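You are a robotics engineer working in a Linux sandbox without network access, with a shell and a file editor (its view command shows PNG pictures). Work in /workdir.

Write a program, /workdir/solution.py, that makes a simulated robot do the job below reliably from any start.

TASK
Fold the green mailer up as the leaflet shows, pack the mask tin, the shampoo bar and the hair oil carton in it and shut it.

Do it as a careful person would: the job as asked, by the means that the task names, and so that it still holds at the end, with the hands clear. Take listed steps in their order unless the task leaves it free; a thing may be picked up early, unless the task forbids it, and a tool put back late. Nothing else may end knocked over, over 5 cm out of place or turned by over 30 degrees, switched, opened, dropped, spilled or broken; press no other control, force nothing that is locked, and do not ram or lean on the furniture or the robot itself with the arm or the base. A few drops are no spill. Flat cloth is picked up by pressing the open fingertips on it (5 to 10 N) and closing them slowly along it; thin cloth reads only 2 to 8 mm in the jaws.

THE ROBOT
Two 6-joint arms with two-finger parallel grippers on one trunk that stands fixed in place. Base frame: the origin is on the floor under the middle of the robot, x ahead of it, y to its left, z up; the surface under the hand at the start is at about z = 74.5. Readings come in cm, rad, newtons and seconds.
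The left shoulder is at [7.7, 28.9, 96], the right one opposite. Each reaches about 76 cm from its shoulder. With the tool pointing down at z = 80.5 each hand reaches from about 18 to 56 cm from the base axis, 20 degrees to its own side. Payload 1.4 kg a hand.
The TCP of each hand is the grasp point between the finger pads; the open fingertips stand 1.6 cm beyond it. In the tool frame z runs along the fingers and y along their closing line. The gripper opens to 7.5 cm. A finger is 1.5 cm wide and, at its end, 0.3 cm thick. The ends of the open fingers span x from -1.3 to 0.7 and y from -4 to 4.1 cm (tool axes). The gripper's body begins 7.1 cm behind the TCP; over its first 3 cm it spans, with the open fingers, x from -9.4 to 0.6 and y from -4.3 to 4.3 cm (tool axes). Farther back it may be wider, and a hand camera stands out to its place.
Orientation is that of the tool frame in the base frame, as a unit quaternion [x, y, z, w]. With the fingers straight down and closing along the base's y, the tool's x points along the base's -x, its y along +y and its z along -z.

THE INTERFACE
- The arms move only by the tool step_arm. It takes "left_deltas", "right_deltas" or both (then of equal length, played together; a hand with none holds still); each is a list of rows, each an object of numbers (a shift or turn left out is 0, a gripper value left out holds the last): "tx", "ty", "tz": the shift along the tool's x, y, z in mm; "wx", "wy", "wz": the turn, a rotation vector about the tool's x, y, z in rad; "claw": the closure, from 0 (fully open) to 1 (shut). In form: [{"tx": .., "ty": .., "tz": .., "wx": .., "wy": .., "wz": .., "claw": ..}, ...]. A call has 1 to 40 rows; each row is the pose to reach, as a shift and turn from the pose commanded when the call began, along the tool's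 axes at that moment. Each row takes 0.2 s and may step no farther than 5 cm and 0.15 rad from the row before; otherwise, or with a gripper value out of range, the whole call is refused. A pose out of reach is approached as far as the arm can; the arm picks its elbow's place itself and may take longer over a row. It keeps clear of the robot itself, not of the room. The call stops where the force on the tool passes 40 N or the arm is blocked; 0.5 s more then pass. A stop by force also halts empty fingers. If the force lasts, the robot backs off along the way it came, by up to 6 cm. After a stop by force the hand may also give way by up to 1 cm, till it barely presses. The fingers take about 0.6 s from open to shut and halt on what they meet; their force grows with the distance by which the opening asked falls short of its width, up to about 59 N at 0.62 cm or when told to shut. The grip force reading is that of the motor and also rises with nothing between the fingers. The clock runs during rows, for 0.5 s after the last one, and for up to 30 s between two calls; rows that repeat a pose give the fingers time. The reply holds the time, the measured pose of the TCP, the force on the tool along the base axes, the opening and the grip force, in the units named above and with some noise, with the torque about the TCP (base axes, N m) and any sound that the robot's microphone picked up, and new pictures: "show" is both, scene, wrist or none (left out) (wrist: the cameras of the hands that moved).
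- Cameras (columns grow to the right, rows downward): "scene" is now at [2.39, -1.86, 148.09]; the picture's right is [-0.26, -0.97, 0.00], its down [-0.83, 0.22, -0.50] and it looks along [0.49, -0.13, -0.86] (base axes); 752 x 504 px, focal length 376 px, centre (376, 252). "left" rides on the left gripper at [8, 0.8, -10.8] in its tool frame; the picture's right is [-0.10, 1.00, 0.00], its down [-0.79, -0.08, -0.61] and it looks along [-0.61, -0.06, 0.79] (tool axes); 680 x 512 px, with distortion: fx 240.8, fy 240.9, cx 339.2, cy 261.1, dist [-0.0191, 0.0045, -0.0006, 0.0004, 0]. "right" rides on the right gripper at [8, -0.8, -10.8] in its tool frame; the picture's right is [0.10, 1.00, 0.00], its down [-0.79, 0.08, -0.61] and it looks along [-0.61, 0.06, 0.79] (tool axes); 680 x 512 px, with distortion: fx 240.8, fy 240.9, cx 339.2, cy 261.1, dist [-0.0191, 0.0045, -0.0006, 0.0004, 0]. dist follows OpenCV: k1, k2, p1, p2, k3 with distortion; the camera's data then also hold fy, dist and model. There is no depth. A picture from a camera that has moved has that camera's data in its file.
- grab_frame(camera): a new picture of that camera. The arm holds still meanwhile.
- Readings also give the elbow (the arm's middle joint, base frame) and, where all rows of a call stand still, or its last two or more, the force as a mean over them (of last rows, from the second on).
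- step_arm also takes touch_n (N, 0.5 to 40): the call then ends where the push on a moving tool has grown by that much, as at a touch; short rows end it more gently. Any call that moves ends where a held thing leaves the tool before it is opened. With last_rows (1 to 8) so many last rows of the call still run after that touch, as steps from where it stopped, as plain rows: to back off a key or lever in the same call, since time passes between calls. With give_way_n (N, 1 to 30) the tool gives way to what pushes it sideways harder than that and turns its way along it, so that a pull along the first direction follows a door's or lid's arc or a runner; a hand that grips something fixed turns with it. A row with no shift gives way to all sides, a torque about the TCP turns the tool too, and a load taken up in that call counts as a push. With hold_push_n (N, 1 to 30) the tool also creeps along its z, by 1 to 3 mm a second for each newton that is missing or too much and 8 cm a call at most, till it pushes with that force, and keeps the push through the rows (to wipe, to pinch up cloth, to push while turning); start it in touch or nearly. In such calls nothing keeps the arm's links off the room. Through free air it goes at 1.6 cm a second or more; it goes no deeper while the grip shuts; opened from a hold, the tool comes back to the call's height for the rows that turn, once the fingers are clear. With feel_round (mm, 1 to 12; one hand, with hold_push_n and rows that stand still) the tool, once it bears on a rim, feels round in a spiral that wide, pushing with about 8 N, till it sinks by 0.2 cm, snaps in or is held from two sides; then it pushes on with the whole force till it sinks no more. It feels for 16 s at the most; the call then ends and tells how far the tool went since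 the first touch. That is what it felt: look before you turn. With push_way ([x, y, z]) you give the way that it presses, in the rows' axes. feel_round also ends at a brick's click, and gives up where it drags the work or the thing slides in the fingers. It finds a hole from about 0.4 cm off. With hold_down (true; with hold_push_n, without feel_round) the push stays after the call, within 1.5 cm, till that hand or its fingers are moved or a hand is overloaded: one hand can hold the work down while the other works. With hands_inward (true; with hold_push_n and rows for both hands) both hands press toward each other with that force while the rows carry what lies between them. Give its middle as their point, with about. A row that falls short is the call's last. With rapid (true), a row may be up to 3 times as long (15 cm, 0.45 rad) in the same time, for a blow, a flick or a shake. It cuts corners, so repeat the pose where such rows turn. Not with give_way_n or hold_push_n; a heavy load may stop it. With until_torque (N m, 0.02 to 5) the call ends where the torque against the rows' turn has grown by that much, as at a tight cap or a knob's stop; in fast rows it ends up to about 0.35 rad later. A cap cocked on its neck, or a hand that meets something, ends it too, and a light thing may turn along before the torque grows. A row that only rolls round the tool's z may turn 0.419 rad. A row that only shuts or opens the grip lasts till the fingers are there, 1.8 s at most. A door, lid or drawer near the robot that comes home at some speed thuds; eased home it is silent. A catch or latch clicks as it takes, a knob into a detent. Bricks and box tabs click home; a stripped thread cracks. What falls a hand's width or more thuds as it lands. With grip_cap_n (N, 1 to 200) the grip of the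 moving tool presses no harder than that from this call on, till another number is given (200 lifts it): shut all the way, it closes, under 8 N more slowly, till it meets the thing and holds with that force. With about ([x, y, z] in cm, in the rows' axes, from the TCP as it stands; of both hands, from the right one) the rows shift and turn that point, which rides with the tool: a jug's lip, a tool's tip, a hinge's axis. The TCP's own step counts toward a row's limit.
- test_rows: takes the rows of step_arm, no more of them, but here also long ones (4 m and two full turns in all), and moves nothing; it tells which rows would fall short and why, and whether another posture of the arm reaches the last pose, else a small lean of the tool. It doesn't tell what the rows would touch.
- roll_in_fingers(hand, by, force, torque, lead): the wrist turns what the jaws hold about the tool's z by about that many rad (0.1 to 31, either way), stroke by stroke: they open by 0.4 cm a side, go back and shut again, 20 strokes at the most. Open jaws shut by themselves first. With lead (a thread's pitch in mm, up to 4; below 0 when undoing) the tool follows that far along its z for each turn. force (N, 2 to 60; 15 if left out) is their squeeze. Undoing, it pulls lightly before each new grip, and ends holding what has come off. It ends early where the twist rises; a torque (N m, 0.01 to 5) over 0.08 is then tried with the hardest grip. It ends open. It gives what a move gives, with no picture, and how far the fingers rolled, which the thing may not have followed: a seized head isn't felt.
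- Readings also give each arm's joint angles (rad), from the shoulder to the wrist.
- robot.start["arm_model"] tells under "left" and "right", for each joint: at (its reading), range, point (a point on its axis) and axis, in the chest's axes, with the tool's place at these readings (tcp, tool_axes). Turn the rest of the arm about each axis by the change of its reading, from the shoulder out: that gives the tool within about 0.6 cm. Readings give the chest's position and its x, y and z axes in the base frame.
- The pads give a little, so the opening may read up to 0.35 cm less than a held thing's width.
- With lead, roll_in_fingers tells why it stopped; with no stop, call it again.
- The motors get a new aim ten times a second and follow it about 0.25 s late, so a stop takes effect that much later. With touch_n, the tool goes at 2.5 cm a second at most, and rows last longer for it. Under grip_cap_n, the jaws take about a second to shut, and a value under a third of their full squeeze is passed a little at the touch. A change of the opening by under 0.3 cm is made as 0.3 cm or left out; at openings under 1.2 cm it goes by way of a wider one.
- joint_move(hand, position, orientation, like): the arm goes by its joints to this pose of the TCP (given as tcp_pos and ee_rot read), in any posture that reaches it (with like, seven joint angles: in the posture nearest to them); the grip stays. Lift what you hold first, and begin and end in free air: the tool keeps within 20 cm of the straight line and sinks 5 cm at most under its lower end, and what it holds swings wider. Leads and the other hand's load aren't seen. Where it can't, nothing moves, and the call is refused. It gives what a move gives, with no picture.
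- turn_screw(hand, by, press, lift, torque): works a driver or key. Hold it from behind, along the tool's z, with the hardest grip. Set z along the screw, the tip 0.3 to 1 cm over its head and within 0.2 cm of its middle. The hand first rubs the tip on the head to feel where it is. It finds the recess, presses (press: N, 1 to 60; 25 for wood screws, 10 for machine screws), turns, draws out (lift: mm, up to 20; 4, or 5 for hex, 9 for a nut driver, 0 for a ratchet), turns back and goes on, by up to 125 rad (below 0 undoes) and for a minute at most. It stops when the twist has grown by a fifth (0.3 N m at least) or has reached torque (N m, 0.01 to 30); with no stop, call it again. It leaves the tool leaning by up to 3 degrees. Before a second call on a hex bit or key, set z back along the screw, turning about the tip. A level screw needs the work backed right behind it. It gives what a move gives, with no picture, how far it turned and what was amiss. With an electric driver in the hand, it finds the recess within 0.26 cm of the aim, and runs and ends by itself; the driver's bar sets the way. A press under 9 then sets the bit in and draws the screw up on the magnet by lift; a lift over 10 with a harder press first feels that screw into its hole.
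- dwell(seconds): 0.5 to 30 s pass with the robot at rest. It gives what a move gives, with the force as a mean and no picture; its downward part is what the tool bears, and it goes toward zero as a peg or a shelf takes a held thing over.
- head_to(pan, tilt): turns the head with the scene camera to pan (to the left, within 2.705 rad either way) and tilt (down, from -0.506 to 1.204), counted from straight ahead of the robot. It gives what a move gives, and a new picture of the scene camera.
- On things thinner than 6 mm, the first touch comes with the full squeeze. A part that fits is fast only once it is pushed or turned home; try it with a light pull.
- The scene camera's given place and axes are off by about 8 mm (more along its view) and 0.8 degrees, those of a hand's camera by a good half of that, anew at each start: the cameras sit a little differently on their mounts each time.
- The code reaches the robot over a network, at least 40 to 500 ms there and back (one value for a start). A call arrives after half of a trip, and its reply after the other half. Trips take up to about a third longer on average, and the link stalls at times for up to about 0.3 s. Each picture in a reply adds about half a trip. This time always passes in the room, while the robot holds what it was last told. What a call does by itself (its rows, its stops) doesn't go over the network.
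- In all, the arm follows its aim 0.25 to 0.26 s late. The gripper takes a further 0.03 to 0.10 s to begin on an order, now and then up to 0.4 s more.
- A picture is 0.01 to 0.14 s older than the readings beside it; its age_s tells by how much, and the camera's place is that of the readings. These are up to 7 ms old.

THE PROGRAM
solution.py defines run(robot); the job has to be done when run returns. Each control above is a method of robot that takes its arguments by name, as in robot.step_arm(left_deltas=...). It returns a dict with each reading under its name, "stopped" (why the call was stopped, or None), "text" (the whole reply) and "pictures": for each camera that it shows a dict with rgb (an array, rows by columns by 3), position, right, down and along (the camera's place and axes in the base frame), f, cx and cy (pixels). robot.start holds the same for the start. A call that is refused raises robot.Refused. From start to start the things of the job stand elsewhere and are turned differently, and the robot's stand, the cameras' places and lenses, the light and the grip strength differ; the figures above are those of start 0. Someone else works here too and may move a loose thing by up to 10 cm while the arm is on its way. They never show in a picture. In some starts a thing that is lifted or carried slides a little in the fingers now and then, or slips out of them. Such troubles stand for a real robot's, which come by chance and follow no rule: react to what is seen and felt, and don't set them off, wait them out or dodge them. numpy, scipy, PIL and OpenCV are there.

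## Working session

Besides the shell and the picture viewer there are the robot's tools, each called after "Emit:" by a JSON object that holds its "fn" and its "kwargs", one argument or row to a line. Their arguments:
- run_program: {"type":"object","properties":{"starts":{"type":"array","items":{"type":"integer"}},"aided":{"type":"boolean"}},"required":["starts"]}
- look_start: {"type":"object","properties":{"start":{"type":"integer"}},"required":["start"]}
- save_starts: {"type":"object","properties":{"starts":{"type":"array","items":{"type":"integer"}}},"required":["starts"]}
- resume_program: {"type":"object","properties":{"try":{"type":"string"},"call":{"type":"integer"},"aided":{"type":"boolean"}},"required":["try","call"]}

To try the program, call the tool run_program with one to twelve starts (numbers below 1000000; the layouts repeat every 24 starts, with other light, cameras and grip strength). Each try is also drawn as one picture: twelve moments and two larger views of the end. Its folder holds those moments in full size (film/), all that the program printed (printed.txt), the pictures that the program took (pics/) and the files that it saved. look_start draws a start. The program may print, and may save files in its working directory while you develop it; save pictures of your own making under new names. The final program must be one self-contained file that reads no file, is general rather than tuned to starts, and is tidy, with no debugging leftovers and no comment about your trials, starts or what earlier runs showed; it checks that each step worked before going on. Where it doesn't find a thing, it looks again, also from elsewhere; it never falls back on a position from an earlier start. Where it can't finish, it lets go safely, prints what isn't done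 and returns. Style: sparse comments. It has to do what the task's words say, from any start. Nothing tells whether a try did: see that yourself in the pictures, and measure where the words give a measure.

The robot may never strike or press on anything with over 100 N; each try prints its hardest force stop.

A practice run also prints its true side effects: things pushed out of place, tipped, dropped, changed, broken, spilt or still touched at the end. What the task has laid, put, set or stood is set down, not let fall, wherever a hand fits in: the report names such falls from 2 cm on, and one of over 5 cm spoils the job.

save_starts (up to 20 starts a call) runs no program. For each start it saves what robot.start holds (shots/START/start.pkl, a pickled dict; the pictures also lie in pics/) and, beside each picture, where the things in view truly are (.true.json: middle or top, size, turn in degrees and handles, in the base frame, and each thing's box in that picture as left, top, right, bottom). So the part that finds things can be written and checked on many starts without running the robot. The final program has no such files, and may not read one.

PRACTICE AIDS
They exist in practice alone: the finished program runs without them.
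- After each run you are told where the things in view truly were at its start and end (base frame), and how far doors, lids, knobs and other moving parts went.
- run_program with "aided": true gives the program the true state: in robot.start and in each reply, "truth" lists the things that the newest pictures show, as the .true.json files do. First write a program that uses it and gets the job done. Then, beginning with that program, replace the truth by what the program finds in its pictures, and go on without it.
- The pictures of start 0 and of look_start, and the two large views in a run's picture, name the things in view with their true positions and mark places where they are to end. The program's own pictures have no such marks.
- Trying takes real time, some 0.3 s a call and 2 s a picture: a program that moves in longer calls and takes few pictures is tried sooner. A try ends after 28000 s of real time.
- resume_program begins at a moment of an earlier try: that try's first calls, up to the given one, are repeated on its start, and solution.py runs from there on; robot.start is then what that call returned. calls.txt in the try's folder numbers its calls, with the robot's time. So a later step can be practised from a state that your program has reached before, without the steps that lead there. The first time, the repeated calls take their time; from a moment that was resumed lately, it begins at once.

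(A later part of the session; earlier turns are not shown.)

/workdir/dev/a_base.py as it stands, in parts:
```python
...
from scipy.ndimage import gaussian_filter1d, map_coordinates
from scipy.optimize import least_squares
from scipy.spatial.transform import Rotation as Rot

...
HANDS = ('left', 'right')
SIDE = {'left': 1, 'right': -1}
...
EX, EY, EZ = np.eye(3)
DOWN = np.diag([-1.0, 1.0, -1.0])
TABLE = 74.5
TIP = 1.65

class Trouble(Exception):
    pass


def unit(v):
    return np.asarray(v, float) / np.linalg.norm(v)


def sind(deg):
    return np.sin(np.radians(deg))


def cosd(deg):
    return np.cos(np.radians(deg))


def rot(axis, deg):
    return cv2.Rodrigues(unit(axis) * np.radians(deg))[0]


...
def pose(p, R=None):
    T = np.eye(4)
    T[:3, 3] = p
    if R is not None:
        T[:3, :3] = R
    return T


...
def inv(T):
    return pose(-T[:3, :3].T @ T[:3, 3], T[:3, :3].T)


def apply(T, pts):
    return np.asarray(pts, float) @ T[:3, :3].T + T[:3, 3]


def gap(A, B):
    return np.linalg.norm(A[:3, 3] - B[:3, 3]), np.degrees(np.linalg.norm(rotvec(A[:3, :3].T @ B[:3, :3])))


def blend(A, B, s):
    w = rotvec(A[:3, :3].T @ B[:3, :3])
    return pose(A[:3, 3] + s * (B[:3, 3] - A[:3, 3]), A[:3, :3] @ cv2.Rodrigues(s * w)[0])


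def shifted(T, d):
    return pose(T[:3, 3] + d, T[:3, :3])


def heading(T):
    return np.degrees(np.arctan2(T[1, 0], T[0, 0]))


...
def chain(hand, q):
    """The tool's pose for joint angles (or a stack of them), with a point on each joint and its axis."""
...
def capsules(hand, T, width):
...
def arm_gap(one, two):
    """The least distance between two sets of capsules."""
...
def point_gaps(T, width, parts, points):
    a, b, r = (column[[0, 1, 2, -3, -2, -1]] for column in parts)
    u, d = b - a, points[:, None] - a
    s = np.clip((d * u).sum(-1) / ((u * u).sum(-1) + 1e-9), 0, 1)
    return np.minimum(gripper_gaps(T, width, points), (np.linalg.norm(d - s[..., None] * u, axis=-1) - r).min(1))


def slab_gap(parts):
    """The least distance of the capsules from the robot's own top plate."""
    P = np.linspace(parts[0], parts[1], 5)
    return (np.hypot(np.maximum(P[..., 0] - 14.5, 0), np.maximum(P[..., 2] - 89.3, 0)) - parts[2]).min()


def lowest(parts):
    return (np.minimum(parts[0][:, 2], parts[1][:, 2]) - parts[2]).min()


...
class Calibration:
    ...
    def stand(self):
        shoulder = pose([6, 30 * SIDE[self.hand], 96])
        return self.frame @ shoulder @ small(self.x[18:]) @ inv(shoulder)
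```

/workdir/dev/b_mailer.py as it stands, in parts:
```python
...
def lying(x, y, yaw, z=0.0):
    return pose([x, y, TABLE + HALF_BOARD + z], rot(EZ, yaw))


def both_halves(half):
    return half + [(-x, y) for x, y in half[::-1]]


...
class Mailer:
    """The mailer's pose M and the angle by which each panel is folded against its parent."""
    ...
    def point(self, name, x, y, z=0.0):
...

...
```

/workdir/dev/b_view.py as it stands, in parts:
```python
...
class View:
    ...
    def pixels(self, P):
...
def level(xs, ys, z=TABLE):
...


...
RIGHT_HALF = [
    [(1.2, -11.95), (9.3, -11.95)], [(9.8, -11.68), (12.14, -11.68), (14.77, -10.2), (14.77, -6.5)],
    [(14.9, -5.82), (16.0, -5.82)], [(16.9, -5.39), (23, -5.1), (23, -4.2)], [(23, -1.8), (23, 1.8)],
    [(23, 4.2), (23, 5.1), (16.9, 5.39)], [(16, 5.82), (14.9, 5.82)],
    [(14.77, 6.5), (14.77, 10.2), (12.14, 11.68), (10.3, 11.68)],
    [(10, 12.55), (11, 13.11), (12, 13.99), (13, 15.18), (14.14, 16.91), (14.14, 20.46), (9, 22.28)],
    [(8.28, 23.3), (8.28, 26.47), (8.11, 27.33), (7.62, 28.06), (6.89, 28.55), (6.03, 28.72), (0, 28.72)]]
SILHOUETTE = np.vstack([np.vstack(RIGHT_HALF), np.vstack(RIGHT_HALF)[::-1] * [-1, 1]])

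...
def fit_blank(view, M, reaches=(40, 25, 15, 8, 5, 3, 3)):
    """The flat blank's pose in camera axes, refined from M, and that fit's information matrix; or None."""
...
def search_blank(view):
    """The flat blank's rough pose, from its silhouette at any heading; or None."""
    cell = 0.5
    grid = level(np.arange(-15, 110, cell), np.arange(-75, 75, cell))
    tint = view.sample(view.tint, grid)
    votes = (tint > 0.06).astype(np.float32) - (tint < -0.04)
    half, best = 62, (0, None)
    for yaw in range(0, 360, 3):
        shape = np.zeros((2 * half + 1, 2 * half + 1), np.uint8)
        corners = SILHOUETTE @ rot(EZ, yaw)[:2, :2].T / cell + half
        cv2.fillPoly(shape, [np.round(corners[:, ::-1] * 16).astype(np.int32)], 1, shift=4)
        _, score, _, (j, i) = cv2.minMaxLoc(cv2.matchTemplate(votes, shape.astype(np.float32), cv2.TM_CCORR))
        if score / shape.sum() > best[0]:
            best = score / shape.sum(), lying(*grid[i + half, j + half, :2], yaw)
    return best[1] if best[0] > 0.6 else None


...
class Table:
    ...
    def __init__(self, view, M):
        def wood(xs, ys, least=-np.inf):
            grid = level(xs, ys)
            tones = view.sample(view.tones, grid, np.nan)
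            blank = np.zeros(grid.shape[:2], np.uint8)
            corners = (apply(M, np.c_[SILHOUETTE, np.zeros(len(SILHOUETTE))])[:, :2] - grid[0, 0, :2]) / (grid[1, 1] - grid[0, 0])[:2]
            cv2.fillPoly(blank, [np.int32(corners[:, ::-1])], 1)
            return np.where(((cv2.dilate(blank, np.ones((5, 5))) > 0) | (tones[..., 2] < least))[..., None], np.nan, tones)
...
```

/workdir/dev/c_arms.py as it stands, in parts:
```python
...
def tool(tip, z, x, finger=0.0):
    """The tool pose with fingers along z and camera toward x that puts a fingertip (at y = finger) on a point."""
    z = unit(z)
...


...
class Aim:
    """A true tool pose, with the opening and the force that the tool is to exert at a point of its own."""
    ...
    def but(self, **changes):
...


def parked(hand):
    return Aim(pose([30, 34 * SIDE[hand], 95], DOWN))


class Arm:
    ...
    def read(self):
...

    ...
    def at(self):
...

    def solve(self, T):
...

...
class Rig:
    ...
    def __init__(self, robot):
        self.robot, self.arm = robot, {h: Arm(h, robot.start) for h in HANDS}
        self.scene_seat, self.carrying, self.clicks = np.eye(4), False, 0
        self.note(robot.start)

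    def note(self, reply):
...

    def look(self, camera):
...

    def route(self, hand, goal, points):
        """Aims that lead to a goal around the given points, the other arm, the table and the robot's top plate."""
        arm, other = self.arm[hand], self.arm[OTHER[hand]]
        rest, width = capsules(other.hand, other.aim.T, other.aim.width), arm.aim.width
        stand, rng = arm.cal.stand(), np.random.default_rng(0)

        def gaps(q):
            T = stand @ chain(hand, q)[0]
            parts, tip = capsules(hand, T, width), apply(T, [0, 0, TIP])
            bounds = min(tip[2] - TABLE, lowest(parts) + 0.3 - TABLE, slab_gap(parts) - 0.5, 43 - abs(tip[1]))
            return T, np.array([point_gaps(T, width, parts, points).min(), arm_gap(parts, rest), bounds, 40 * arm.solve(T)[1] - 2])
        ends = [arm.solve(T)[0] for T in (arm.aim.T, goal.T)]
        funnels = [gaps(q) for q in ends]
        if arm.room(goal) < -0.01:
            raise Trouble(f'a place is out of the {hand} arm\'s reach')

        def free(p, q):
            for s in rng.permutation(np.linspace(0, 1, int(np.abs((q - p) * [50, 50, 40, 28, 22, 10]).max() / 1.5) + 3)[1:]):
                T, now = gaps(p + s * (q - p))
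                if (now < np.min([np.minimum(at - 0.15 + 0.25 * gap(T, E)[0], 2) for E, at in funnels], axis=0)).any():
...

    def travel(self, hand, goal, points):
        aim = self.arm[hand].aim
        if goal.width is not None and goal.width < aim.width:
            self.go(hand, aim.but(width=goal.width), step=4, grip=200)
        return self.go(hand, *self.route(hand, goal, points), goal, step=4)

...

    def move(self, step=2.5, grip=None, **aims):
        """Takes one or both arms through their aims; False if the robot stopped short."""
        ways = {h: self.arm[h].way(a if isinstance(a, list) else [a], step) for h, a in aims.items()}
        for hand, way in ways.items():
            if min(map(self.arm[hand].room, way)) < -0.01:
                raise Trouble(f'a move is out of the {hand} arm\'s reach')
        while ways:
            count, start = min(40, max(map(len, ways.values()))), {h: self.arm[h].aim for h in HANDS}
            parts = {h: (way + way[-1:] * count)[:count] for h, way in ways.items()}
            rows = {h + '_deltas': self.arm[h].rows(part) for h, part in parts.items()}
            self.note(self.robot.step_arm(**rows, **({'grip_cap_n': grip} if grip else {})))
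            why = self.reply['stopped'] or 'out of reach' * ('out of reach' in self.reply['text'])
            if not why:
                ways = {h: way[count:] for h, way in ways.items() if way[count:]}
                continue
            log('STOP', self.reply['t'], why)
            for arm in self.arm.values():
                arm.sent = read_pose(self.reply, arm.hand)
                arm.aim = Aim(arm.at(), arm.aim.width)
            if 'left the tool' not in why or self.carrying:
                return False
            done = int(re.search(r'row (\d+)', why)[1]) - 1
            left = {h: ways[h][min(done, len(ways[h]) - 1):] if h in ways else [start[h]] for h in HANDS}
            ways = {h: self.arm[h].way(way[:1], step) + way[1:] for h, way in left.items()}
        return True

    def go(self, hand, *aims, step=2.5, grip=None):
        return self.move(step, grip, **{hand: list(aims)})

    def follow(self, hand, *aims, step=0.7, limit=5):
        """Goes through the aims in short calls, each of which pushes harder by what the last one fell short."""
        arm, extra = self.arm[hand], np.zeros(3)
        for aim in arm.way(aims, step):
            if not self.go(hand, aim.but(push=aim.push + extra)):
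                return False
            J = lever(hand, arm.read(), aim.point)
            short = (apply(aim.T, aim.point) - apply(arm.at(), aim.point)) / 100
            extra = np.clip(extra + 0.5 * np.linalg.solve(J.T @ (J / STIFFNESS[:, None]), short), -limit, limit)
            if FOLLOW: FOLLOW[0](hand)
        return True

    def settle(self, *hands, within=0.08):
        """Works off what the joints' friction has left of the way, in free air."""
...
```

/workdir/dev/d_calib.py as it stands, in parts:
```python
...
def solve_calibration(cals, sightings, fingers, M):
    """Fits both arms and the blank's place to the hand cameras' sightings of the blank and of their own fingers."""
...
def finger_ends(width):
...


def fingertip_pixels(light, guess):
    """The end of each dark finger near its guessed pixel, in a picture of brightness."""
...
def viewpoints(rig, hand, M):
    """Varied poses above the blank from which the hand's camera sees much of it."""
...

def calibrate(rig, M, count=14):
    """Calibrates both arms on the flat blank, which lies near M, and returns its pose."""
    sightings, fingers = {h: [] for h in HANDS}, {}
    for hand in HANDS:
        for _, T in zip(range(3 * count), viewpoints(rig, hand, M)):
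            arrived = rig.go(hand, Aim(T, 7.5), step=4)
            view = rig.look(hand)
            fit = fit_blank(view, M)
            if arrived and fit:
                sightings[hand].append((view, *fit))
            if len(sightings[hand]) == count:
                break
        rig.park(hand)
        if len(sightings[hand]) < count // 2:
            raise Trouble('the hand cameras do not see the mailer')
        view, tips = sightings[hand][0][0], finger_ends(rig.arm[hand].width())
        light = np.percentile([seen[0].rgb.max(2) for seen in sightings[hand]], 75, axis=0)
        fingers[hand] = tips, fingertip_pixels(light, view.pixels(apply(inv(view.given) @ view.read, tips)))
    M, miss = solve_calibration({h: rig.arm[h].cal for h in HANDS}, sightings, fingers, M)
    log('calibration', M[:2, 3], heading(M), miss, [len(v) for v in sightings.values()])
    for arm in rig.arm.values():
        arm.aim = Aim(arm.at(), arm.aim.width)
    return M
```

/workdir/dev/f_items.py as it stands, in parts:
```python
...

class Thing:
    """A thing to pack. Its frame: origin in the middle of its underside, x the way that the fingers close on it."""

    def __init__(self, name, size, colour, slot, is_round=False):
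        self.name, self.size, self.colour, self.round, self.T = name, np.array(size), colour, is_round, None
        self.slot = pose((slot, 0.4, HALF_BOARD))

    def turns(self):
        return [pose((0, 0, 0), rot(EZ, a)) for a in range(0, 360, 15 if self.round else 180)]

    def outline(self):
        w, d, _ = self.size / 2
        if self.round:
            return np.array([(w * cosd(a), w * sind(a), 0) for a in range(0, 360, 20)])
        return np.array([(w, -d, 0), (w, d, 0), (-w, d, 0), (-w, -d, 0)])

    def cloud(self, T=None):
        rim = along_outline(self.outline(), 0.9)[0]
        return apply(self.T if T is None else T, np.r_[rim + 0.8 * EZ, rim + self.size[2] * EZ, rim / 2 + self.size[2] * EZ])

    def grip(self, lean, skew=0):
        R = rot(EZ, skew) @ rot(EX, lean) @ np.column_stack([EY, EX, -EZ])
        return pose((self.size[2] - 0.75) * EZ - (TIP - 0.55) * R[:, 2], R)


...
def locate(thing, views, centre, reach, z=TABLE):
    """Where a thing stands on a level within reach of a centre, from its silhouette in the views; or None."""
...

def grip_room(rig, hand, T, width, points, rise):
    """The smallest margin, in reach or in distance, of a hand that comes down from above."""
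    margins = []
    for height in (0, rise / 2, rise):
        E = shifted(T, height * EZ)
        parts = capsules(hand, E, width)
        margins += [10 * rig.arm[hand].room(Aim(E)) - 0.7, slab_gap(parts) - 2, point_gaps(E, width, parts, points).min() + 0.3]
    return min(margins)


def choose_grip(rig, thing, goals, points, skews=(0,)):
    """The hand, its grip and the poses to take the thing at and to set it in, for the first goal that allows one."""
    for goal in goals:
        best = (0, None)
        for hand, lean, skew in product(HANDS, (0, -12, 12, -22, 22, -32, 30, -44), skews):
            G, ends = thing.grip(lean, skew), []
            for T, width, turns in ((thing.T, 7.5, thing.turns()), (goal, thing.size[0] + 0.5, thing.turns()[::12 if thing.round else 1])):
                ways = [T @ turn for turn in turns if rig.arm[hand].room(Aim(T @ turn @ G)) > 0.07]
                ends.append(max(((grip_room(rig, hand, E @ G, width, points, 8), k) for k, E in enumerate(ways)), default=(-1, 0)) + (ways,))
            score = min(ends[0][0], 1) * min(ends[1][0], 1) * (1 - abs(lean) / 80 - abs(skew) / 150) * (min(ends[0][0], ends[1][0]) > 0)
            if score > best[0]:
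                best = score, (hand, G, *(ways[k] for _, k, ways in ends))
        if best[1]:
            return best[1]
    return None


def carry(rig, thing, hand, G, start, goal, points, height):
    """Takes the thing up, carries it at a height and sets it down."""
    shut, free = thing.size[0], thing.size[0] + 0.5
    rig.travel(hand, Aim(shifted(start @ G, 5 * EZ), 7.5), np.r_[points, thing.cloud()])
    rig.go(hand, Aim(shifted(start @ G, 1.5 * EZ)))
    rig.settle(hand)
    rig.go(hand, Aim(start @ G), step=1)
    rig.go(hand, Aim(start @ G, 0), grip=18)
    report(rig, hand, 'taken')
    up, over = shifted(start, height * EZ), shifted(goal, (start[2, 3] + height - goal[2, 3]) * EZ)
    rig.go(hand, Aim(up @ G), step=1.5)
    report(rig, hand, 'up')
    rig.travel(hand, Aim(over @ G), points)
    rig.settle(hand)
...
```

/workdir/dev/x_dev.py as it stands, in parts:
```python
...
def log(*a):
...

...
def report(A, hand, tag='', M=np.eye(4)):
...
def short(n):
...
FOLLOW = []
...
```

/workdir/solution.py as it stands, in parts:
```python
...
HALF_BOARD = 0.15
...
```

```bash
cd /workdir; sed -n '/^def run/,$p' runs/042_start6/solution.py; diff <(sed -n '/^def clamp_walls/,/^def roll_side/p' runs/042_start6/solution.py) <(sed -n '/^def clamp_walls/,/^def roll_side/p' dev/e_fold.py); for r in 040 042 046; do echo == $r; cut -c1-170 runs/${r}_start6/log.txt | head -32; done
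```

```text
def run(robot):
    A = Rig(robot)
    d = load(A, '040_start6/clamped'); G = d['G']
    box = Mailer(d['M'], d['angle'])
    box = true_box(A, G, box, 'start')
    log(box.angle)
    box = box.folded({'front': 92, 'back': 89})
    A.go('right', A.arm['right'].aim, grip=6)
    box = hold_front_wall(A, box, -1, 84, 3)
    report(A, 'left', 'front', box.M); truth(A, 'front', 'right')
    A.go('right', A.arm['right'].aim, grip=200)
    box = release_front_wall(A, box, -1, 88)
    truth(A, 'released', 'right')
    save(A, 'clamped', G=G, M=box.M, angle=box.angle)
    roll_side(A, box, -1)
    save(A, 'rolled', G=G, M=box.M, angle=box.angle)
    def clamp(width=0, z=1.6, push=0): return along_fingers(box, (-9.48, -0.5, z), side_hand(-1, 0, 40), width, push=(0, 0, -push))
    for w, push in ((1.1, 0), (0.9, 0), (0, 0)):
        A.go('left', clamp(w, push=push), step=0.5); report(A, 'left', f'{w} {push}', box.M); truth(A, '', 'left')
    A.go('left', clamp(), clamp(3), step=0.5); truth(A, 'open', 'left')
== 040
back l t 447.4 aim [-9.84  2.65  3.25] err [ 0.01 -0.04 -0.13] rot [-0.2 -0.1  0.1] F [-0.2 -0.4  0.7] w 0.23 53.1  
    up (44.0, -0.9, 74.6, -92.0, 0) BW=90 FW=59 LBE=88 LFE=98 RBE=85 TF=1
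ears r t 459.3 aim [9.5 0.6 1. ] err [-0.07 -0.02  0.17] rot [ 0.4 -0.5  0.6] F [-0.3  0.5 -1.4] w 0.23 53.3  
    ears (44.0, -1.0, 74.7, -92.0, 0) BW=90 LBE=88 LFE=98 RBE=86 RFE=87
    let go BW=90 LBE=84 LFE=98 RBE=87 RFE=87
front l t 477.4 aim [-5.   -5.38  2.59] err [0.29 0.24 0.19] rot [ 2.  -0.6 -1.5] F [-1.2 -0.3 -4.1] w 0.23 53.3  
    front (44.1, -1.3, 74.7, -94.0, 1) BW=89 FW=92 LBE=83 LFE=98 RBE=91 RFE=91
clamped r t 484.7 aim [9.5 0.6 1. ] err [-0.25  0.16  0.28] rot [ 1.  -0.1  0.4] F [-0.1  0.1 -1.4] w 0.23 52.6  
    clamped (44.1, -1.0, 74.8, -92.0, 2) BW=89 FW=92 LBE=83 LFE=98 RBE=90 RFE=90
saved clamped t 484.7
    rolled (44.0, -1.2, 75.4, -93.0, 4) BW=89 FW=92 RBE=90 RFE=90 ROW=4
outer l t 505.6 aim [-8.06 -0.5  11.61] err [ 0.03 -0.14 -0.2 ] rot [-0.3 -0.  -0.2] F [ 1.  -0.2 -0.2] w 0.38 0.0  
    outer (43.9, -1.3, 74.6, -93.0, 0) FW=92 LBE=90 LFE=98 LIW=10 LOW=90 LWT=12 RBE=91 RFE=91 ROW=1
upper l t 510.7 aim [-4.45 -0.5   7.2 ] err [ 0.39 -0.73 -0.4 ] rot [-1.3 -0.3 -0.8] F [-0.7  0.6 -2.6] w 7.11 0.4  
    upper (44.0, -1.4, 74.6, -93.0, 0) FW=92 LBE=90 LFE=98 LIW=24 LOW=90 LWT=69 RBE=90 RFE=90 ROW=1
upper l t 513.3 aim [-5.3  -0.5   3.62] err [0.31 0.18 0.33] rot [ 0.6 -0.5  0. ] F [-1.   0.6 -2.3] w 4.94 0.2  
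    upper FW=91 LBE=90 LFE=98 LIW=59 LOW=90 LWT=69 RBE=90 RFE=90 ROW=1
upper l t 514.8 aim [-6.38 -0.5   2.16] err [0.52 0.48 0.95] rot [ 1.5 -1.2 -0.2] F [ 0.4  1.5 -3.1] w 3.46 0.7  
    upper FW=91 LBE=90 LFE=98 LIW=78 LOW=90 LWT=69 RBE=90 RFE=90 ROW=1
upper l t 516.1 aim [-6.85 -0.5   1.69] err [0.55 0.61 0.89] rot [ 1.6 -1.1 -0.2] F [ 0.2  1.  -2.6] w 2.47 1.4  
    upper FW=91 LBE=90 LFE=95 LIW=92 LOW=90 LWT=69 RBE=90 RFE=90 ROW=1
upper l t 517.8 aim [-7.35 -0.5   1.43] err [0.44 0.67 0.83] rot [ 1.5 -1.5 -0. ] F [-0.2  0.2 -1.4] w 1.48 1.0  
    upper (44.0, -1.4, 74.6, -94.0, 0) FW=91 LBE=90 LFE=90 LIW=103 LOW=90 LWT=70 RBE=90 RFE=90 ROW=1
saved rolled t 517.8
== 042
EXTRA 484.9 taken 
    start (44.1, -1.0, 74.8, -92.0, 2) BW=89 FW=92 LBE=83 LFE=98 RBE=90 RFE=90
{'base': 0.0, 'front': 91.6, 'back': 88.7, 'lid': -0.0, 'tuck': 0.7, ('front ear', 1): 89.7, ('back ear', 1): 89.6, ('outer', 1): 0.2, ('top', 1): -0.1, ('inner', 1): -0.
front l t 492.4 aim [-5.   -5.92  2.59] err [0.12 0.08 0.05] rot [-0.5 -0.3  0.3] F [ 0.6  0.7 -4.4] w 0.23 53.0  
    front (44.0, -1.0, 74.7, -92.0, 1) BW=87 FW=85 LBE=83 LFE=98 RBE=89 RFE=90
    released (44.1, -1.1, 74.7, -93.0, 0) BW=87 FW=86 LBE=83 LFE=98 RBE=90 RFE=90
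saved clamped t 499.7
    rolled (44.2, -1.2, 75.3, -93.0, 4) BW=87 FW=86 RBE=90 RFE=90 ROW=4
outer l t 520.3 aim [-8.06 -0.5  11.61] err [ 0.04 -0.29 -0.08] rot [-0.7  0.1 -0.3] F [ 2.   0.9 -1.1] w 0.38 0.0  
    outer (44.3, -1.2, 74.7, -93.0, 0) FW=86 LBE=90 LFE=98 LIW=10 LOW=90 LWT=11 RBE=92 RFE=92 ROW=1
upper l t 525.4 aim [-4.45 -0.5   7.2 ] err [-0.22 -0.77 -0.79] rot [-1.5  0.9 -0.8] F [-0.5 -0.2 -1.5] w 7.11 0.6  
    upper (44.3, -1.2, 74.6, -93.0, 0) FW=86 LBE=89 LFE=98 LIW=11 LOW=85 LWT=90 RBE=89 RFE=89 ROW=1
upper l t 527.9 aim [-5.3  -0.5   3.62] err [-0.08  0.02  0.13] rot [0.5 0.  0.2] F [-0.8  0.2 -1.9] w 4.9 1.0  
    upper FW=86 LBE=89 LFE=89 LIW=55 LOW=86 LWT=78 RBE=89 RFE=89 ROW=1
upper l t 529.9 aim [-6.38 -0.5   2.16] err [0.46 0.25 0.48] rot [ 1.1 -1.  -0.3] F [-0.2  0.4 -1.4] w 3.46 0.8  
    upper FW=86 LBE=89 LFE=89 LIW=52 LOW=89 LWT=97 RBE=89 RFE=89 ROW=1
upper l t 531.7 aim [-6.85 -0.5   1.69] err [0.49 0.35 0.67] rot [ 1.2 -1.2 -0.4] F [-0.2  0.6 -1.7] w 2.43 1.0  
    upper FW=86 LBE=89 LFE=89 LIW=64 LOW=89 LWT=98 RBE=89 RFE=89 ROW=1
upper l t 533.5 aim [-7.35 -0.5   1.43] err [0.82 0.62 1.01] rot [ 1.8 -1.9 -0.2] F [-0.3  0.9 -2.4] w 1.79 17.3  
    upper (44.4, -1.3, 74.6, -94.0, 0) FW=86 LBE=90 LFE=90 LIW=90 LOW=90 LWT=78 RBE=90 RFE=90 ROW=1
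saved rolled t 533.5
STOP 535.5 stopped in row 1 (left hand): the held thing left the tool; the commanded pose is now the measured one
1.1 0 l t 538.7 aim [-9.48 -0.5   1.6 ] err [0.45 0.41 0.54] rot [ 0.8 -0.9 -0.3] F [-0.2  0.5 -1.1] w 1.14 2.5  
     (44.4, -1.4, 74.7, -94.0, 0) FW=86 LBE=90 LFE=90 LIW=108 LOW=90 LWT=70 RBE=90 RFE=90 ROW=1
STOP 541.3 stopped in row 1 (left hand): the held thing left the tool; the commanded pose is now the measured one
0.9 0 l t 544.4 aim [-9.48 -0.5   1.6 ] err [0.31 0.44 0.5 ] rot [ 0.9 -0.2 -1. ] F [ 0.2  0.6 -1.7] w 0.84 52.8  
     (44.5, -1.4, 74.6, -94.0, 0) FW=86 LBE=90 LFE=90 LIW=108 LOW=90 LWT=72 RBE=91 RFE=90 ROW=1
0 0 l t 545.6 aim [-9.48 -0.5   1.6 ] err [0.34 0.43 0.5 ] rot [ 0.9 -0.2 -1. ] F [ 0.2  0.6 -1.7] w 0.84 53.5  
     FW=86 LBE=90 LFE=90 LIW=108 LOW=90 LWT=72 RBE=91 RFE=90 ROW=1
    open FW=86 LBE=89 LFE=89 LIW=95 LOW=89 LWT=72 RBE=91 RFE=90 ROW=1
== 046
    rolled (44.2, -1.2, 75.3, -93.0, 4) BW=87 FW=86 RBE=90 RFE=90 ROW=4
outer l t 520.1 aim [-8.06 -0.5  11.61] err [-0.06 -0.31 -0.17] rot [-0.9  0.3 -0.2] F [ 2.2  1.  -1.1] w 0.57 0.0  
    outer (44.3, -1.2, 74.7, -93.0, 0) FW=86 LBE=90 LFE=98 LIW=10 LOW=90 LWT=11 RBE=92 RFE=92 ROW=1
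upper l t 526.9 aim [-6.79 -0.5   2.16] err [0.12 0.08 0.18] rot [ 0.3 -0.4  0.1] F [-0.9  0.2 -0.9] w 3.42 0.3  
    upper (44.3, -1.2, 74.6, -93.0, 0) FW=86 LBE=89 LFE=89 LIW=60 LOW=89 LWT=94 RBE=90 RFE=90 ROW=1
EXTRA 535.4 heard click, click
12 l t 535.4 aim [-9.3 -3.6  6.9] err [0.32 0.02 0.14] rot [-0.1 -0.6 -1.8] F [  0.3   1.6 -13.5] w 1.25 0.0  
    lock (44.7, -1.4, 74.6, -95.0, 0) BW=87 LBE=90 LFE=90 LIW=94 LOW=90 LWT=86 RBE=91 RFE=90 ROW=1
True
    locked (44.7, -1.4, 74.7, -95.0, 0) LBE=90 LFE=90 LIW=93 LOW=90 LWT=86 RBE=91 RFE=90 ROW=1
    swap (44.7, -1.4, 74.7, -95.0, 0) BW=87 FW=86 LBE=90 LFE=90 LOW=90 LWT=86 RBE=86 RFE=90
    rolled (44.8, -1.4, 75.2, -95.0, 3) BW=87 FW=86 LBE=90 LFE=90 LOW=90 LWT=86 RFE=90
outer r t 566.5 aim [ 8.06 -0.5  11.61] err [-0.06 -0.22 -0.18] rot [-0.3  0.2  0.4] F [-1.1  0.1 -0.6] w 0.42 0.1  
    outer (44.9, -1.3, 74.6, -95.0, 0) FW=86 LBE=90 LFE=90 LIW=93 LOW=90 LWT=88 RFE=90 RIW=10 ROW=90 RWT=12
upper r t 573.8 aim [ 6.79 -0.5   2.16] err [-0.37  0.23  0.42] rot [0.3 0.7 0.4] F [ 1.   0.8 -1.7] w 3.46 1.1  
    upper (45.0, -1.2, 74.6, -94.0, 0) BW=88 FW=87 LFE=90 LIW=93 LOW=90 LWT=87 RFE=89 RIW=52 ROW=89 RWT=98
12 r t 581.5 aim [ 9.3 -3.6  6.9] err [-0.13 -0.04  0.39] rot [-0.4  0.7  1.3] F [  0.1   1.2 -14.3] w 1.25 0.1  
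    lock (45.3, -1.1, 74.6, -93.0, 0) BW=86 FW=86 LFE=90 LOW=90 LWT=87 RFE=90 RIW=109 ROW=90 RWT=70
EXTRA 585.0 heard click, click
16 r t 585.0 aim [ 9.3 -3.6  6.9] err [-0.2  -0.    0.17] rot [0.2 0.4 0.7] F [  0.6   0.  -17. ] w 1.25 0.1  
    lock BW=88 FW=88 LFE=90 LOW=90 LWT=87 RFE=90 RIW=91 ROW=90 RWT=89
True
    locked (45.3, -1.1, 74.6, -93.0, 0) BW=88 FW=88 LFE=90 LOW=90 LWT=87 RFE=90 RIW=90 ROW=90 RWT=89
    done (45.2, -0.9, 74.6, -94.0, 0) FW=89 LFE=90 LIW=93 LOW=90 LWT=87 RFE=90 RIW=90 ROW=90 RWT=89
{'base': 0.0, 'front': 89.1, 'back': 88.2, 'lid': -0.0, 'tuck': 0.7, ('front ear', 1): 89.5, ('back ear', 1): 85.6, ('outer', 1): 89.6, ('top', 1): 89.3, ('inner', 1): 90
saved tray t 595.0
```

```bash
cd /workdir; mkdir -p bak; cp -r dev bak/dev_ctx7a; python3 - <<'E'
p='dev/a_base.py'; s=open(p).read()
s=s.replace('''class Trouble(Exception):
    pass
''','''class Trouble(Exception):
    """A step cannot go on."""


class Moved(Trouble):
    """What a hand was about to touch is no longer where it was seen."""
''').replace("from scipy.optimize import least_squares\n","from scipy.spatial import cKDTree\n")
open(p,'w').write(s)

p='dev/b_view.py'; s=open(p).read()
s=s.replace('''SILHOUETTE = np.vstack([np.vstack(RIGHT_HALF), np.vstack(RIGHT_HALF)[::-1] * [-1, 1]])''','''SILHOUETTE = np.array([(x, y, 0) for x, y in both_halves(sum(RIGHT_HALF, []))])''')
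s=s.replace("corners = SILHOUETTE @ rot(EZ, yaw)[:2, :2].T / cell + half","corners = (SILHOUETTE @ rot(EZ, yaw).T)[:, :2] / cell + half")
s=s.replace("apply(M, np.c_[SILHOUETTE, np.zeros(len(SILHOUETTE))])","apply(M, SILHOUETTE)")
open(p,'w').write(s)

p='dev/c_arms.py'; s=open(p).read()
s=s.replace('''def parked(hand):
    return Aim(pose([30, 34 * SIDE[hand], 95], DOWN))
''','''def aside(hand):
    return Aim(pose([30, 34 * SIDE[hand], 95], DOWN), 7.5)


def lookout(hand):
    """A place out of the head camera's way from which the hand's camera sees the mailer past its fingers."""
    s = SIDE[hand]
    way = np.array([cosd(62), -s * sind(62), 0])
    return Aim(tool(np.array([33, 24 * s, 100]), way * sind(40) - EZ * cosd(40), -way))
''')
s=s.replace('''        self.scene_seat, self.carrying, self.clicks = np.eye(4), False, 0
''','''        self.scene_seat, self.clicks = np.eye(4), 0
        self.table, self.things, self.load = None, [], None
''')
s=s.replace('''        stand, rng = arm.cal.stand(), np.random.default_rng(0)

        def gaps(q):
            T = stand @ chain(hand, q)[0]
            parts, tip = capsules(hand, T, width), apply(T, [0, 0, TIP])
            bounds = min(tip[2] - TABLE, lowest(parts) + 0.3 - TABLE, slab_gap(parts) - 0.5, 43 - abs(tip[1]))
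            return T, np.array([point_gaps(T, width, parts, points).min(), arm_gap(parts, rest), bounds, 40 * arm.solve(T)[1] - 2])
''','''        stand, rng, nearest = arm.cal.stand(), np.random.default_rng(0), cKDTree(points)

        def gaps(q):
            T = stand @ chain(hand, q)[0]
            parts, load = capsules(hand, T, width), apply(T, [[0, 0, TIP]] if self.load is None else self.load)
            floor = min(load[:, 2].min(), lowest(parts) + 0.3) - TABLE
            things = min(point_gaps(T, width, parts, points).min(), nearest.query(load)[0].min())
            return T, np.array([things, floor, self.wall_gap(parts), arm_gap(parts, rest), 40 * arm.solve(T)[1] - 2])
''')
s=s.replace('''    def route(self, hand, goal, points):
        """Aims that lead to a goal around the given points, the other arm, the table and the robot's top plate."""
''','''    def wall_gap(self, parts):
        return min(slab_gap(parts) - 0.5, self.table.room(np.array(parts[:2]), parts[2]) - 1)

    def obstacles(self, box, but=None):
        return np.vstack([box.cloud(), self.table.leaflet] + [thing.cloud() for thing in self.things if thing is not but])

    def route(self, hand, goal, points):
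        """Aims that lead to a goal around the given points, the other arm, the table and the walls."""
''')
a=s.index("    def travel("); b=s.index("    def move(")
s=s[:a]+'''    def travel(self, hand, goal, box, but=None):
        aim = self.arm[hand].aim
        if goal.width is not None and goal.width < aim.width:
            self.go(hand, aim.but(width=goal.width), step=4, grip=200)
        self.go(hand, *self.route(hand, goal, self.obstacles(box, but)), goal, step=4)

    def park(self, box, *hands):
        for hand in hands or sorted(HANDS, key=lambda h: -self.arm[h].aim.T[2, 3]):
            if gap(self.arm[hand].aim.T, lookout(hand).T)[0] > 0.1:
                self.travel(hand, lookout(hand), box)

'''+s[b:]
s=s.replace('''"""Takes one or both arms through their aims; False if the robot stopped short."""''','''"""Takes one or both arms through their aims."""''')
s=s.replace('''            if 'left the tool' not in why or self.carrying:
                return False
''','''            if 'left the tool' not in why or self.load is not None:
                raise Trouble(why)
''').replace('''for h, way in left.items()}
        return True
''','''for h, way in left.items()}
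''').replace("        return self.move(step, grip, **{hand: list(aims)})","        self.move(step, grip, **{hand: list(aims)})")
s=s.replace('''            if not self.go(hand, aim.but(push=aim.push + extra)):
                return False
''','''            self.go(hand, aim.but(push=aim.push + extra))
''').replace('''            if FOLLOW: FOLLOW[0](hand)
        return True
''','''            report(self, hand, 'follow', quiet=True)

    def wait(self, seconds):
        self.note(self.robot.dwell(seconds=seconds))
''')
open(p,'w').write(s)

p='dev/d_calib.py'; s=open(p).read()
a=s.index("def calibrate(")
s=s[:a]+'''def find_blank(view):
    """The flat blank's pose in camera axes, or None."""
    M = search_blank(view)
    fit = None if M is None else fit_blank(view, M, (8, 5, 3, 3))
    return fit[0] if fit else None


def calibrate(rig, count=14):
    """Calibrates both arms and all cameras on the flat blank. Returns its pose, or None if it was moved meanwhile."""
    scene = rig.look('scene')
    seen, sightings, fingers = find_blank(scene), {h: [] for h in HANDS}, {}
    if seen is None:
        return None
    M = lying(*(scene.T @ seen)[:2, 3], heading(scene.T @ seen))
    for hand in HANDS:
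        for _, T in zip(range(2 * count), viewpoints(rig, hand, M)):
            rig.go(hand, Aim(T, 7.5), step=4)
            view = rig.look(hand)
            fit = fit_blank(view, M)
            sightings[hand] += [(view, *fit)] if fit else []
            if len(sightings[hand]) == count:
                break
        rig.go(hand, aside(hand), step=4)
        if len(sightings[hand]) < count // 2:
            return None
        view, tips = sightings[hand][0][0], finger_ends(rig.arm[hand].width())
        light = np.percentile([sighting[0].rgb.max(2) for sighting in sightings[hand]], 75, axis=0)
        fingers[hand] = tips, fingertip_pixels(light, view.pixels(apply(inv(view.given) @ view.read, tips)))
    again = find_blank(rig.look('scene'))
    if again is None or gap(seen, again)[0] > 0.4:
        return None
    fitted, miss = solve_calibration({h: rig.arm[h].cal for h in HANDS}, sightings, fingers, M)
    log('calibration', M[:2, 3], heading(M), round(miss, 2), [len(v) for v in sightings.values()])
    rig.scene_seat = inv(scene.given) @ M @ inv(again)
    for arm in rig.arm.values():
        arm.cal.frame = M @ inv(fitted)
        arm.aim = Aim(arm.at(), arm.aim.width)
    return M
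'''
open(p,'w').write(s)
E
cat > dev/e_arrange.py <<'E'


# ---------------------------------------------------------------- laying the blank straight

PIVOT = pose((0, 4.5, 0))


def work_places(table):
    """Where the mailer is worked on: first with its lid to the left, then with its front wall to the robot."""
    x, y = min(44, table.back - 27.5), max(0, table.right + 52)
    return lying(x, y - 8, 0), lying(x, y, -90)


def turning(M, goal, table, share):
    """The flat blank's pose part of the way to a goal, kept off the leaflet and the wall."""
    T = blend(M @ PIVOT, goal @ PIVOT, share) @ inv(PIVOT)
    rim = apply(T, SILHOUETTE)
    return shifted(T, [min(0, table.back - 2.5 - rim[:, 0].max()), max(0, table.right + 2.5 - rim[:, 1].min()), 0])


def rectangle(x0, x1, y0, y1):
    return np.array([(x0, y0, 0), (x1, y0, 0), (x1, y1, 0), (x0, y1, 0)])


def swept_areas(M, table):
    """Outlines of where the mailer and the hands will pass close over the table."""
    across, facing = work_places(table)
    shares = np.linspace(0, 1, 25)
    return ([apply(T, SILHOUETTE) for T in [M] + [turning(M, across, table, s) for s in shares]]
            + [apply(blend(across, facing, s), rectangle(-24, 24, -8, 9)) for s in shares[::2]]
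            + [apply(across, rectangle(-5, 13, -18, 38)), apply(facing, rectangle(-37, 37, -9, 11))])


def distance_from(areas, points):
    outlines = [area[:, :2].astype(np.float32) for area in areas]
    return np.array([min(-cv2.pointPolygonTest(outline, p[:2], True) for outline in outlines) for p in np.asarray(points).tolist()])


def from_shoulder(hand, point):
    """The level distance and the way from a shoulder to a point."""
    d = np.array([point[0] - 6, point[1] - 30 * SIDE[hand], 0])
    return np.linalg.norm(d), unit(d)


def fingertip(hand, tip, push=(0, 0, 0), roll=0):
    """Shut fingers on a point, leaning back toward the shoulder as far as the reach asks for."""
    distance, way = from_shoulder(hand, tip)
    lean = np.interp(distance, [40, 60, 72], [0, 34, 60])
    z = way * sind(lean) - EZ * cosd(lean)
    return Aim(tool(tip, z, rot(z, roll) @ -way), 0, push)


def drag(rig, tracks, force, roll=0):
    """Presses the fingertips on what lies under the starts of their tracks and draws it along them."""
    def each(aims):
        return {hand: [fingertip(hand, *aim, roll=roll) for aim in aims(track)] for hand, track in tracks.items()}
    down = -force * EZ
    rig.move(2, **each(lambda track: [(track[0] + 0.8 * EZ,)]))
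    rig.move(0.7, **each(lambda track: [(track[0],), (track[0], down)]
                         + [(b, down + 0.38 * force * unit(b - a + 1e-6)) for a, b in zip(track, track[1:])] + [(track[-1], down)]))
    rig.move(1.5, **each(lambda track: [(track[-1],), (track[-1] + 5 * EZ,)]))


def slide_blank(rig, box, goal):
    """Turns and slides the flat blank toward a goal, as far as one stroke of both hands goes."""
    share = min(1, 56 / max(gap(box.M, goal)[1], 1))
    stages = [box.M] + [turning(box.M, goal, rig.table, s) for s in np.linspace(0, share, 7)[1:]]
    tracks = {}
    for hand in HANDS:
        spot = apply(inv(stages[3]), (stages[3] @ PIVOT)[:3, 3] + (0, 10 * SIDE[hand], HALF_BOARD))
        tracks[hand] = [apply(T, spot) for T in stages]
        rig.travel(hand, fingertip(hand, tracks[hand][0] + 5 * EZ), box)
    confirm(rig, 'right', box)
    drag(rig, tracks, 6)
    return Mailer(stages[-1], box.angle)
E
python3 - <<'E'
p='/workdir/dev/f_items.py'; s=open(p).read()
a=s.index("def grip_room(")
s=s[:a]+'''def grip_room(rig, hand, T, width, points, rise):
    """The smallest margin, in reach or in distance, of a hand that comes down from above."""
    margin = min(10 * rig.arm[hand].room(Aim(shifted(T, height * EZ))) - 0.6 for height in (0, rise))
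    for height in (0, rise / 2, rise):
        if margin > 0:
            E = shifted(T, height * EZ)
            parts = capsules(hand, E, width)
            margin = min(margin, rig.wall_gap(parts) - 1.5, point_gaps(E, width, parts, points).min() + 0.3)
    return margin


def ways_to_take(rig, thing, points, leans, skews):
    """Each free way of taking a thing: its cost, the hand, its lean, the thing's pose as held, and the opening."""
    ways = []
    for hand, lean, skew in product(HANDS, leans, skews[:1] if thing.round else skews):
        options = []
        for turn, spare in product(thing.turns(), (1.9, 1.3)):
            start = thing.T @ turn @ pose((0, 0, 0), rot(EZ, skew))
            width = thing.size[0] + spare + abs(skew) / 25
            room = grip_room(rig, hand, start @ thing.grip(lean), width, points, 5)
            if room > 0:
                ease = min(rig.arm[hand].room(Aim(start @ thing.grip(lean))), 0.5)
                options.append((abs(lean) / 8 + abs(skew) / 3 - 8 * min(room, 1) - 10 * ease - spare, hand, lean, start, width))
        ways += sorted(options, key=lambda way: way[0])[:1]
    return sorted(ways, key=lambda way: way[0])


def free_spots(rig, thing, areas):
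    """Places outside the given areas where a thing can wait, lengthwise to a shoulder, each with a cost."""
    table, spots = rig.table, []
    grid = level(np.arange(table.front + 5, 68, 1.5), np.arange(table.right + 9, min(table.left - 9, 55), 1.5)).reshape(-1, 3)
    for spot in grid[distance_from(areas, grid) > np.hypot(*thing.size[:2]) / 2 + 2]:
        distance, way = from_shoulder('left' if spot[1] > 0 else 'right', spot)
        crowd = min(np.linalg.norm(other.T[:3, 3] - spot) for other in rig.things if other is not thing)
        if 27 < distance < 60 and crowd > 10 and np.linalg.norm(table.leaflet - spot, axis=1).min() > 10:
            cost = np.linalg.norm(spot - thing.T[:3, 3]) / 3 + abs(distance - 45) / 3 + max(0, 13 - crowd)
            spots.append((cost, pose(spot, np.column_stack([np.cross(way, EZ), way, EZ]))))
    return sorted(spots, key=lambda spot: spot[0])[:80]


def confirm_thing(rig, hand, thing):
    """Looks at a thing from just above it and returns the small shift that brings the last sighting onto it."""
    before = thing.T
    seen = locate(thing, [rig.look(hand)], before[:2, 3], 12, before[2, 3])
    if seen is None:
        raise Moved(f'the {thing.name} is not where it was')
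    thing.T = min((seen @ turn for turn in thing.turns()), key=lambda T: gap(T, before)[1]) if not thing.round else pose(seen[:3, 3], before[:3, :3])
    log('   seen', thing.name, thing.T[:2, 3] - before[:2, 3], round(gap(thing.T, before)[1]))
    if gap(thing.T, before)[0] > 1.2 or gap(thing.T, before)[1] > 15:
        raise Moved(f'the {thing.name} has been moved')
    return thing.T @ inv(before)


def carry(rig, box, thing, way, goal, rise):
    """Takes the thing up and sets it down at a goal, which it comes down to from a height."""
    _, hand, lean, start, width = way
    G, arm = thing.grip(lean), rig.arm[hand]
    rig.travel(hand, Aim(shifted(start @ G, 5 * EZ), width), box)
    start = confirm_thing(rig, hand, thing) @ start
    rig.go(hand, Aim(shifted(start @ G, 1.8 * EZ)))
    rig.settle(hand)
    rig.go(hand, Aim(start @ G), step=1)
    rig.go(hand, Aim(start @ G, 0), grip=18)
    report(rig, hand, 'taken')

    def check_hold():
        if abs(arm.width() - thing.size[0]) > 0.5:
            raise Trouble(f'the {thing.name} is not held as it should be')
    check_hold()
    rig.load, arm.aim = apply(inv(G), thing.cloud(np.eye(4))) - 0.8 * G[2, :3], arm.aim.but(width=0)
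    rig.go(hand, Aim(shifted(start @ G, (8 if in_mailer(box, thing) else 2.8) * EZ)), step=1.5)
    rig.travel(hand, Aim(shifted(goal @ G, rise * EZ)), box, but=thing)
    check_hold()
    rig.settle(hand)
    report(rig, hand, 'over'); held(rig, hand, thing, G)
    rig.go(hand, Aim(shifted(goal @ G, 0.6 * EZ)), step=1.2)
    rig.settle(hand)
    rig.go(hand, Aim(goal @ G, push=(0, 0, -2)), step=0.4)
    report(rig, hand, 'down')
    check_hold()
    rig.load, thing.T = None, goal
    rig.go(hand, Aim(goal @ G, thing.size[0] + (0.5 if in_mailer(box, thing) else 1.2)), step=4)
    rig.go(hand, Aim(shifted(goal @ G, max(rise, 5) * EZ)), step=1, grip=200)


def in_mailer(box, thing):
    x, y, _ = apply(inv(box.M), thing.T[:3, 3])
    return abs(x) < 9 and abs(y) < 5.5 and box.angle['front'] > 60


def draw_nearer(rig, box, thing):
    """Draws a thing that is too far off for a grip toward the shoulder, by a fingertip on its nearer end."""
    hand = 'left' if thing.T[1, 3] > 0 else 'right'
    tip = min((apply(thing.T, (0, s * (thing.size[1] / 2 - 1.2), thing.size[2])) for s in (1, -1)), key=lambda p: from_shoulder(hand, p)[0])
    way, roll = from_shoulder(hand, tip)[1], 70 * SIDE[hand]
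    rig.travel(hand, fingertip(hand, tip + 4 * EZ, roll=roll), box)
    others = np.vstack([box.cloud()] + [other.cloud() for other in rig.things if other is not thing])
    track = [tip]
    while len(track) < 11 and np.linalg.norm((others - track[-1] + way)[:, :2], axis=1).min() > 3:
        track.append(track[-1] - way)
    drag(rig, {hand: track}, 3, roll)
    thing.T = shifted(thing.T, track[-1] - tip)


def set_aside(rig, box, thing, areas):
    """Moves a thing out of the areas, to where it is easy to take for packing."""
    points = rig.obstacles(box, thing)
    ways = ways_to_take(rig, thing, points, (0, -15, 15, -30, 30, -44), (0, 22, -22))
    if not ways:
        return draw_nearer(rig, box, thing)
    for (_, spot), way in sorted(product(free_spots(rig, thing, areas), ways), key=lambda pair: pair[0][0] + pair[1][0]):
        for turn in thing.turns()[::3 if thing.round else 1]:
            if grip_room(rig, way[1], spot @ turn @ thing.grip(way[2]), thing.size[0] + 1.2, points, 5) > 0.3:
                log('aside', thing.name, way[1], way[2], spot[:2, 3])
                return carry(rig, box, thing, way, spot @ turn, 2.8)
    raise Trouble(f'there is no room to set the {thing.name} aside')


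def pack(rig, box, thing):
    """Sets a thing in its place in the mailer, or first where a hand can take it the right way round."""
    ways = ways_to_take(rig, thing, rig.obstacles(box, thing), (PACKING_LEAN,), (0, 12, -12))
    if not ways:
        return set_aside(rig, box, thing, [apply(box.M, rectangle(-18, 18, -14, 16))])
    carry(rig, box, thing, ways[0], box.M @ thing.slot, 8)


def spread_things(rig, box, carton):
    """Opens the fingers between the tin and the bar, which slides them apart to leave room for the carton."""
    hand, T = 'left', box.M @ shifted(carton.slot @ carton.grip(PACKING_LEAN), -0.5 * EZ)
    rig.travel(hand, Aim(shifted(T, 7 * EZ), 0), box)
    confirm(rig, hand, box)
    rig.go(hand, Aim(shifted(T, 2.2 * EZ)), step=1.5)
    rig.settle(hand)
    rig.go(hand, Aim(T), step=1)
    rig.go(hand, Aim(T, 3.5), step=0.3)
    rig.go(hand, Aim(T, 2), Aim(shifted(T, 7 * EZ)), step=1.2)
'''
s=s.replace('''    def grip(self, lean, skew=0):
        R = rot(EZ, skew) @ rot(EX, lean)''','''    def grip(self, lean):
        R = rot(EX, lean)''').replace("self.slot = pose((slot, 0.4, HALF_BOARD))","self.slot = pose((slot, 0.4, HALF_BOARD), rot(EZ, 180))")
s=s.replace("range(0, 360, 15 if self.round else 180)","range(0, 360, 30 if self.round else 180)")
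s=s.replace('''class Thing:''','''PACKING_LEAN = -32


class Thing:''')
open(p,'w').write(s)
E
```

```text
(no output)
```

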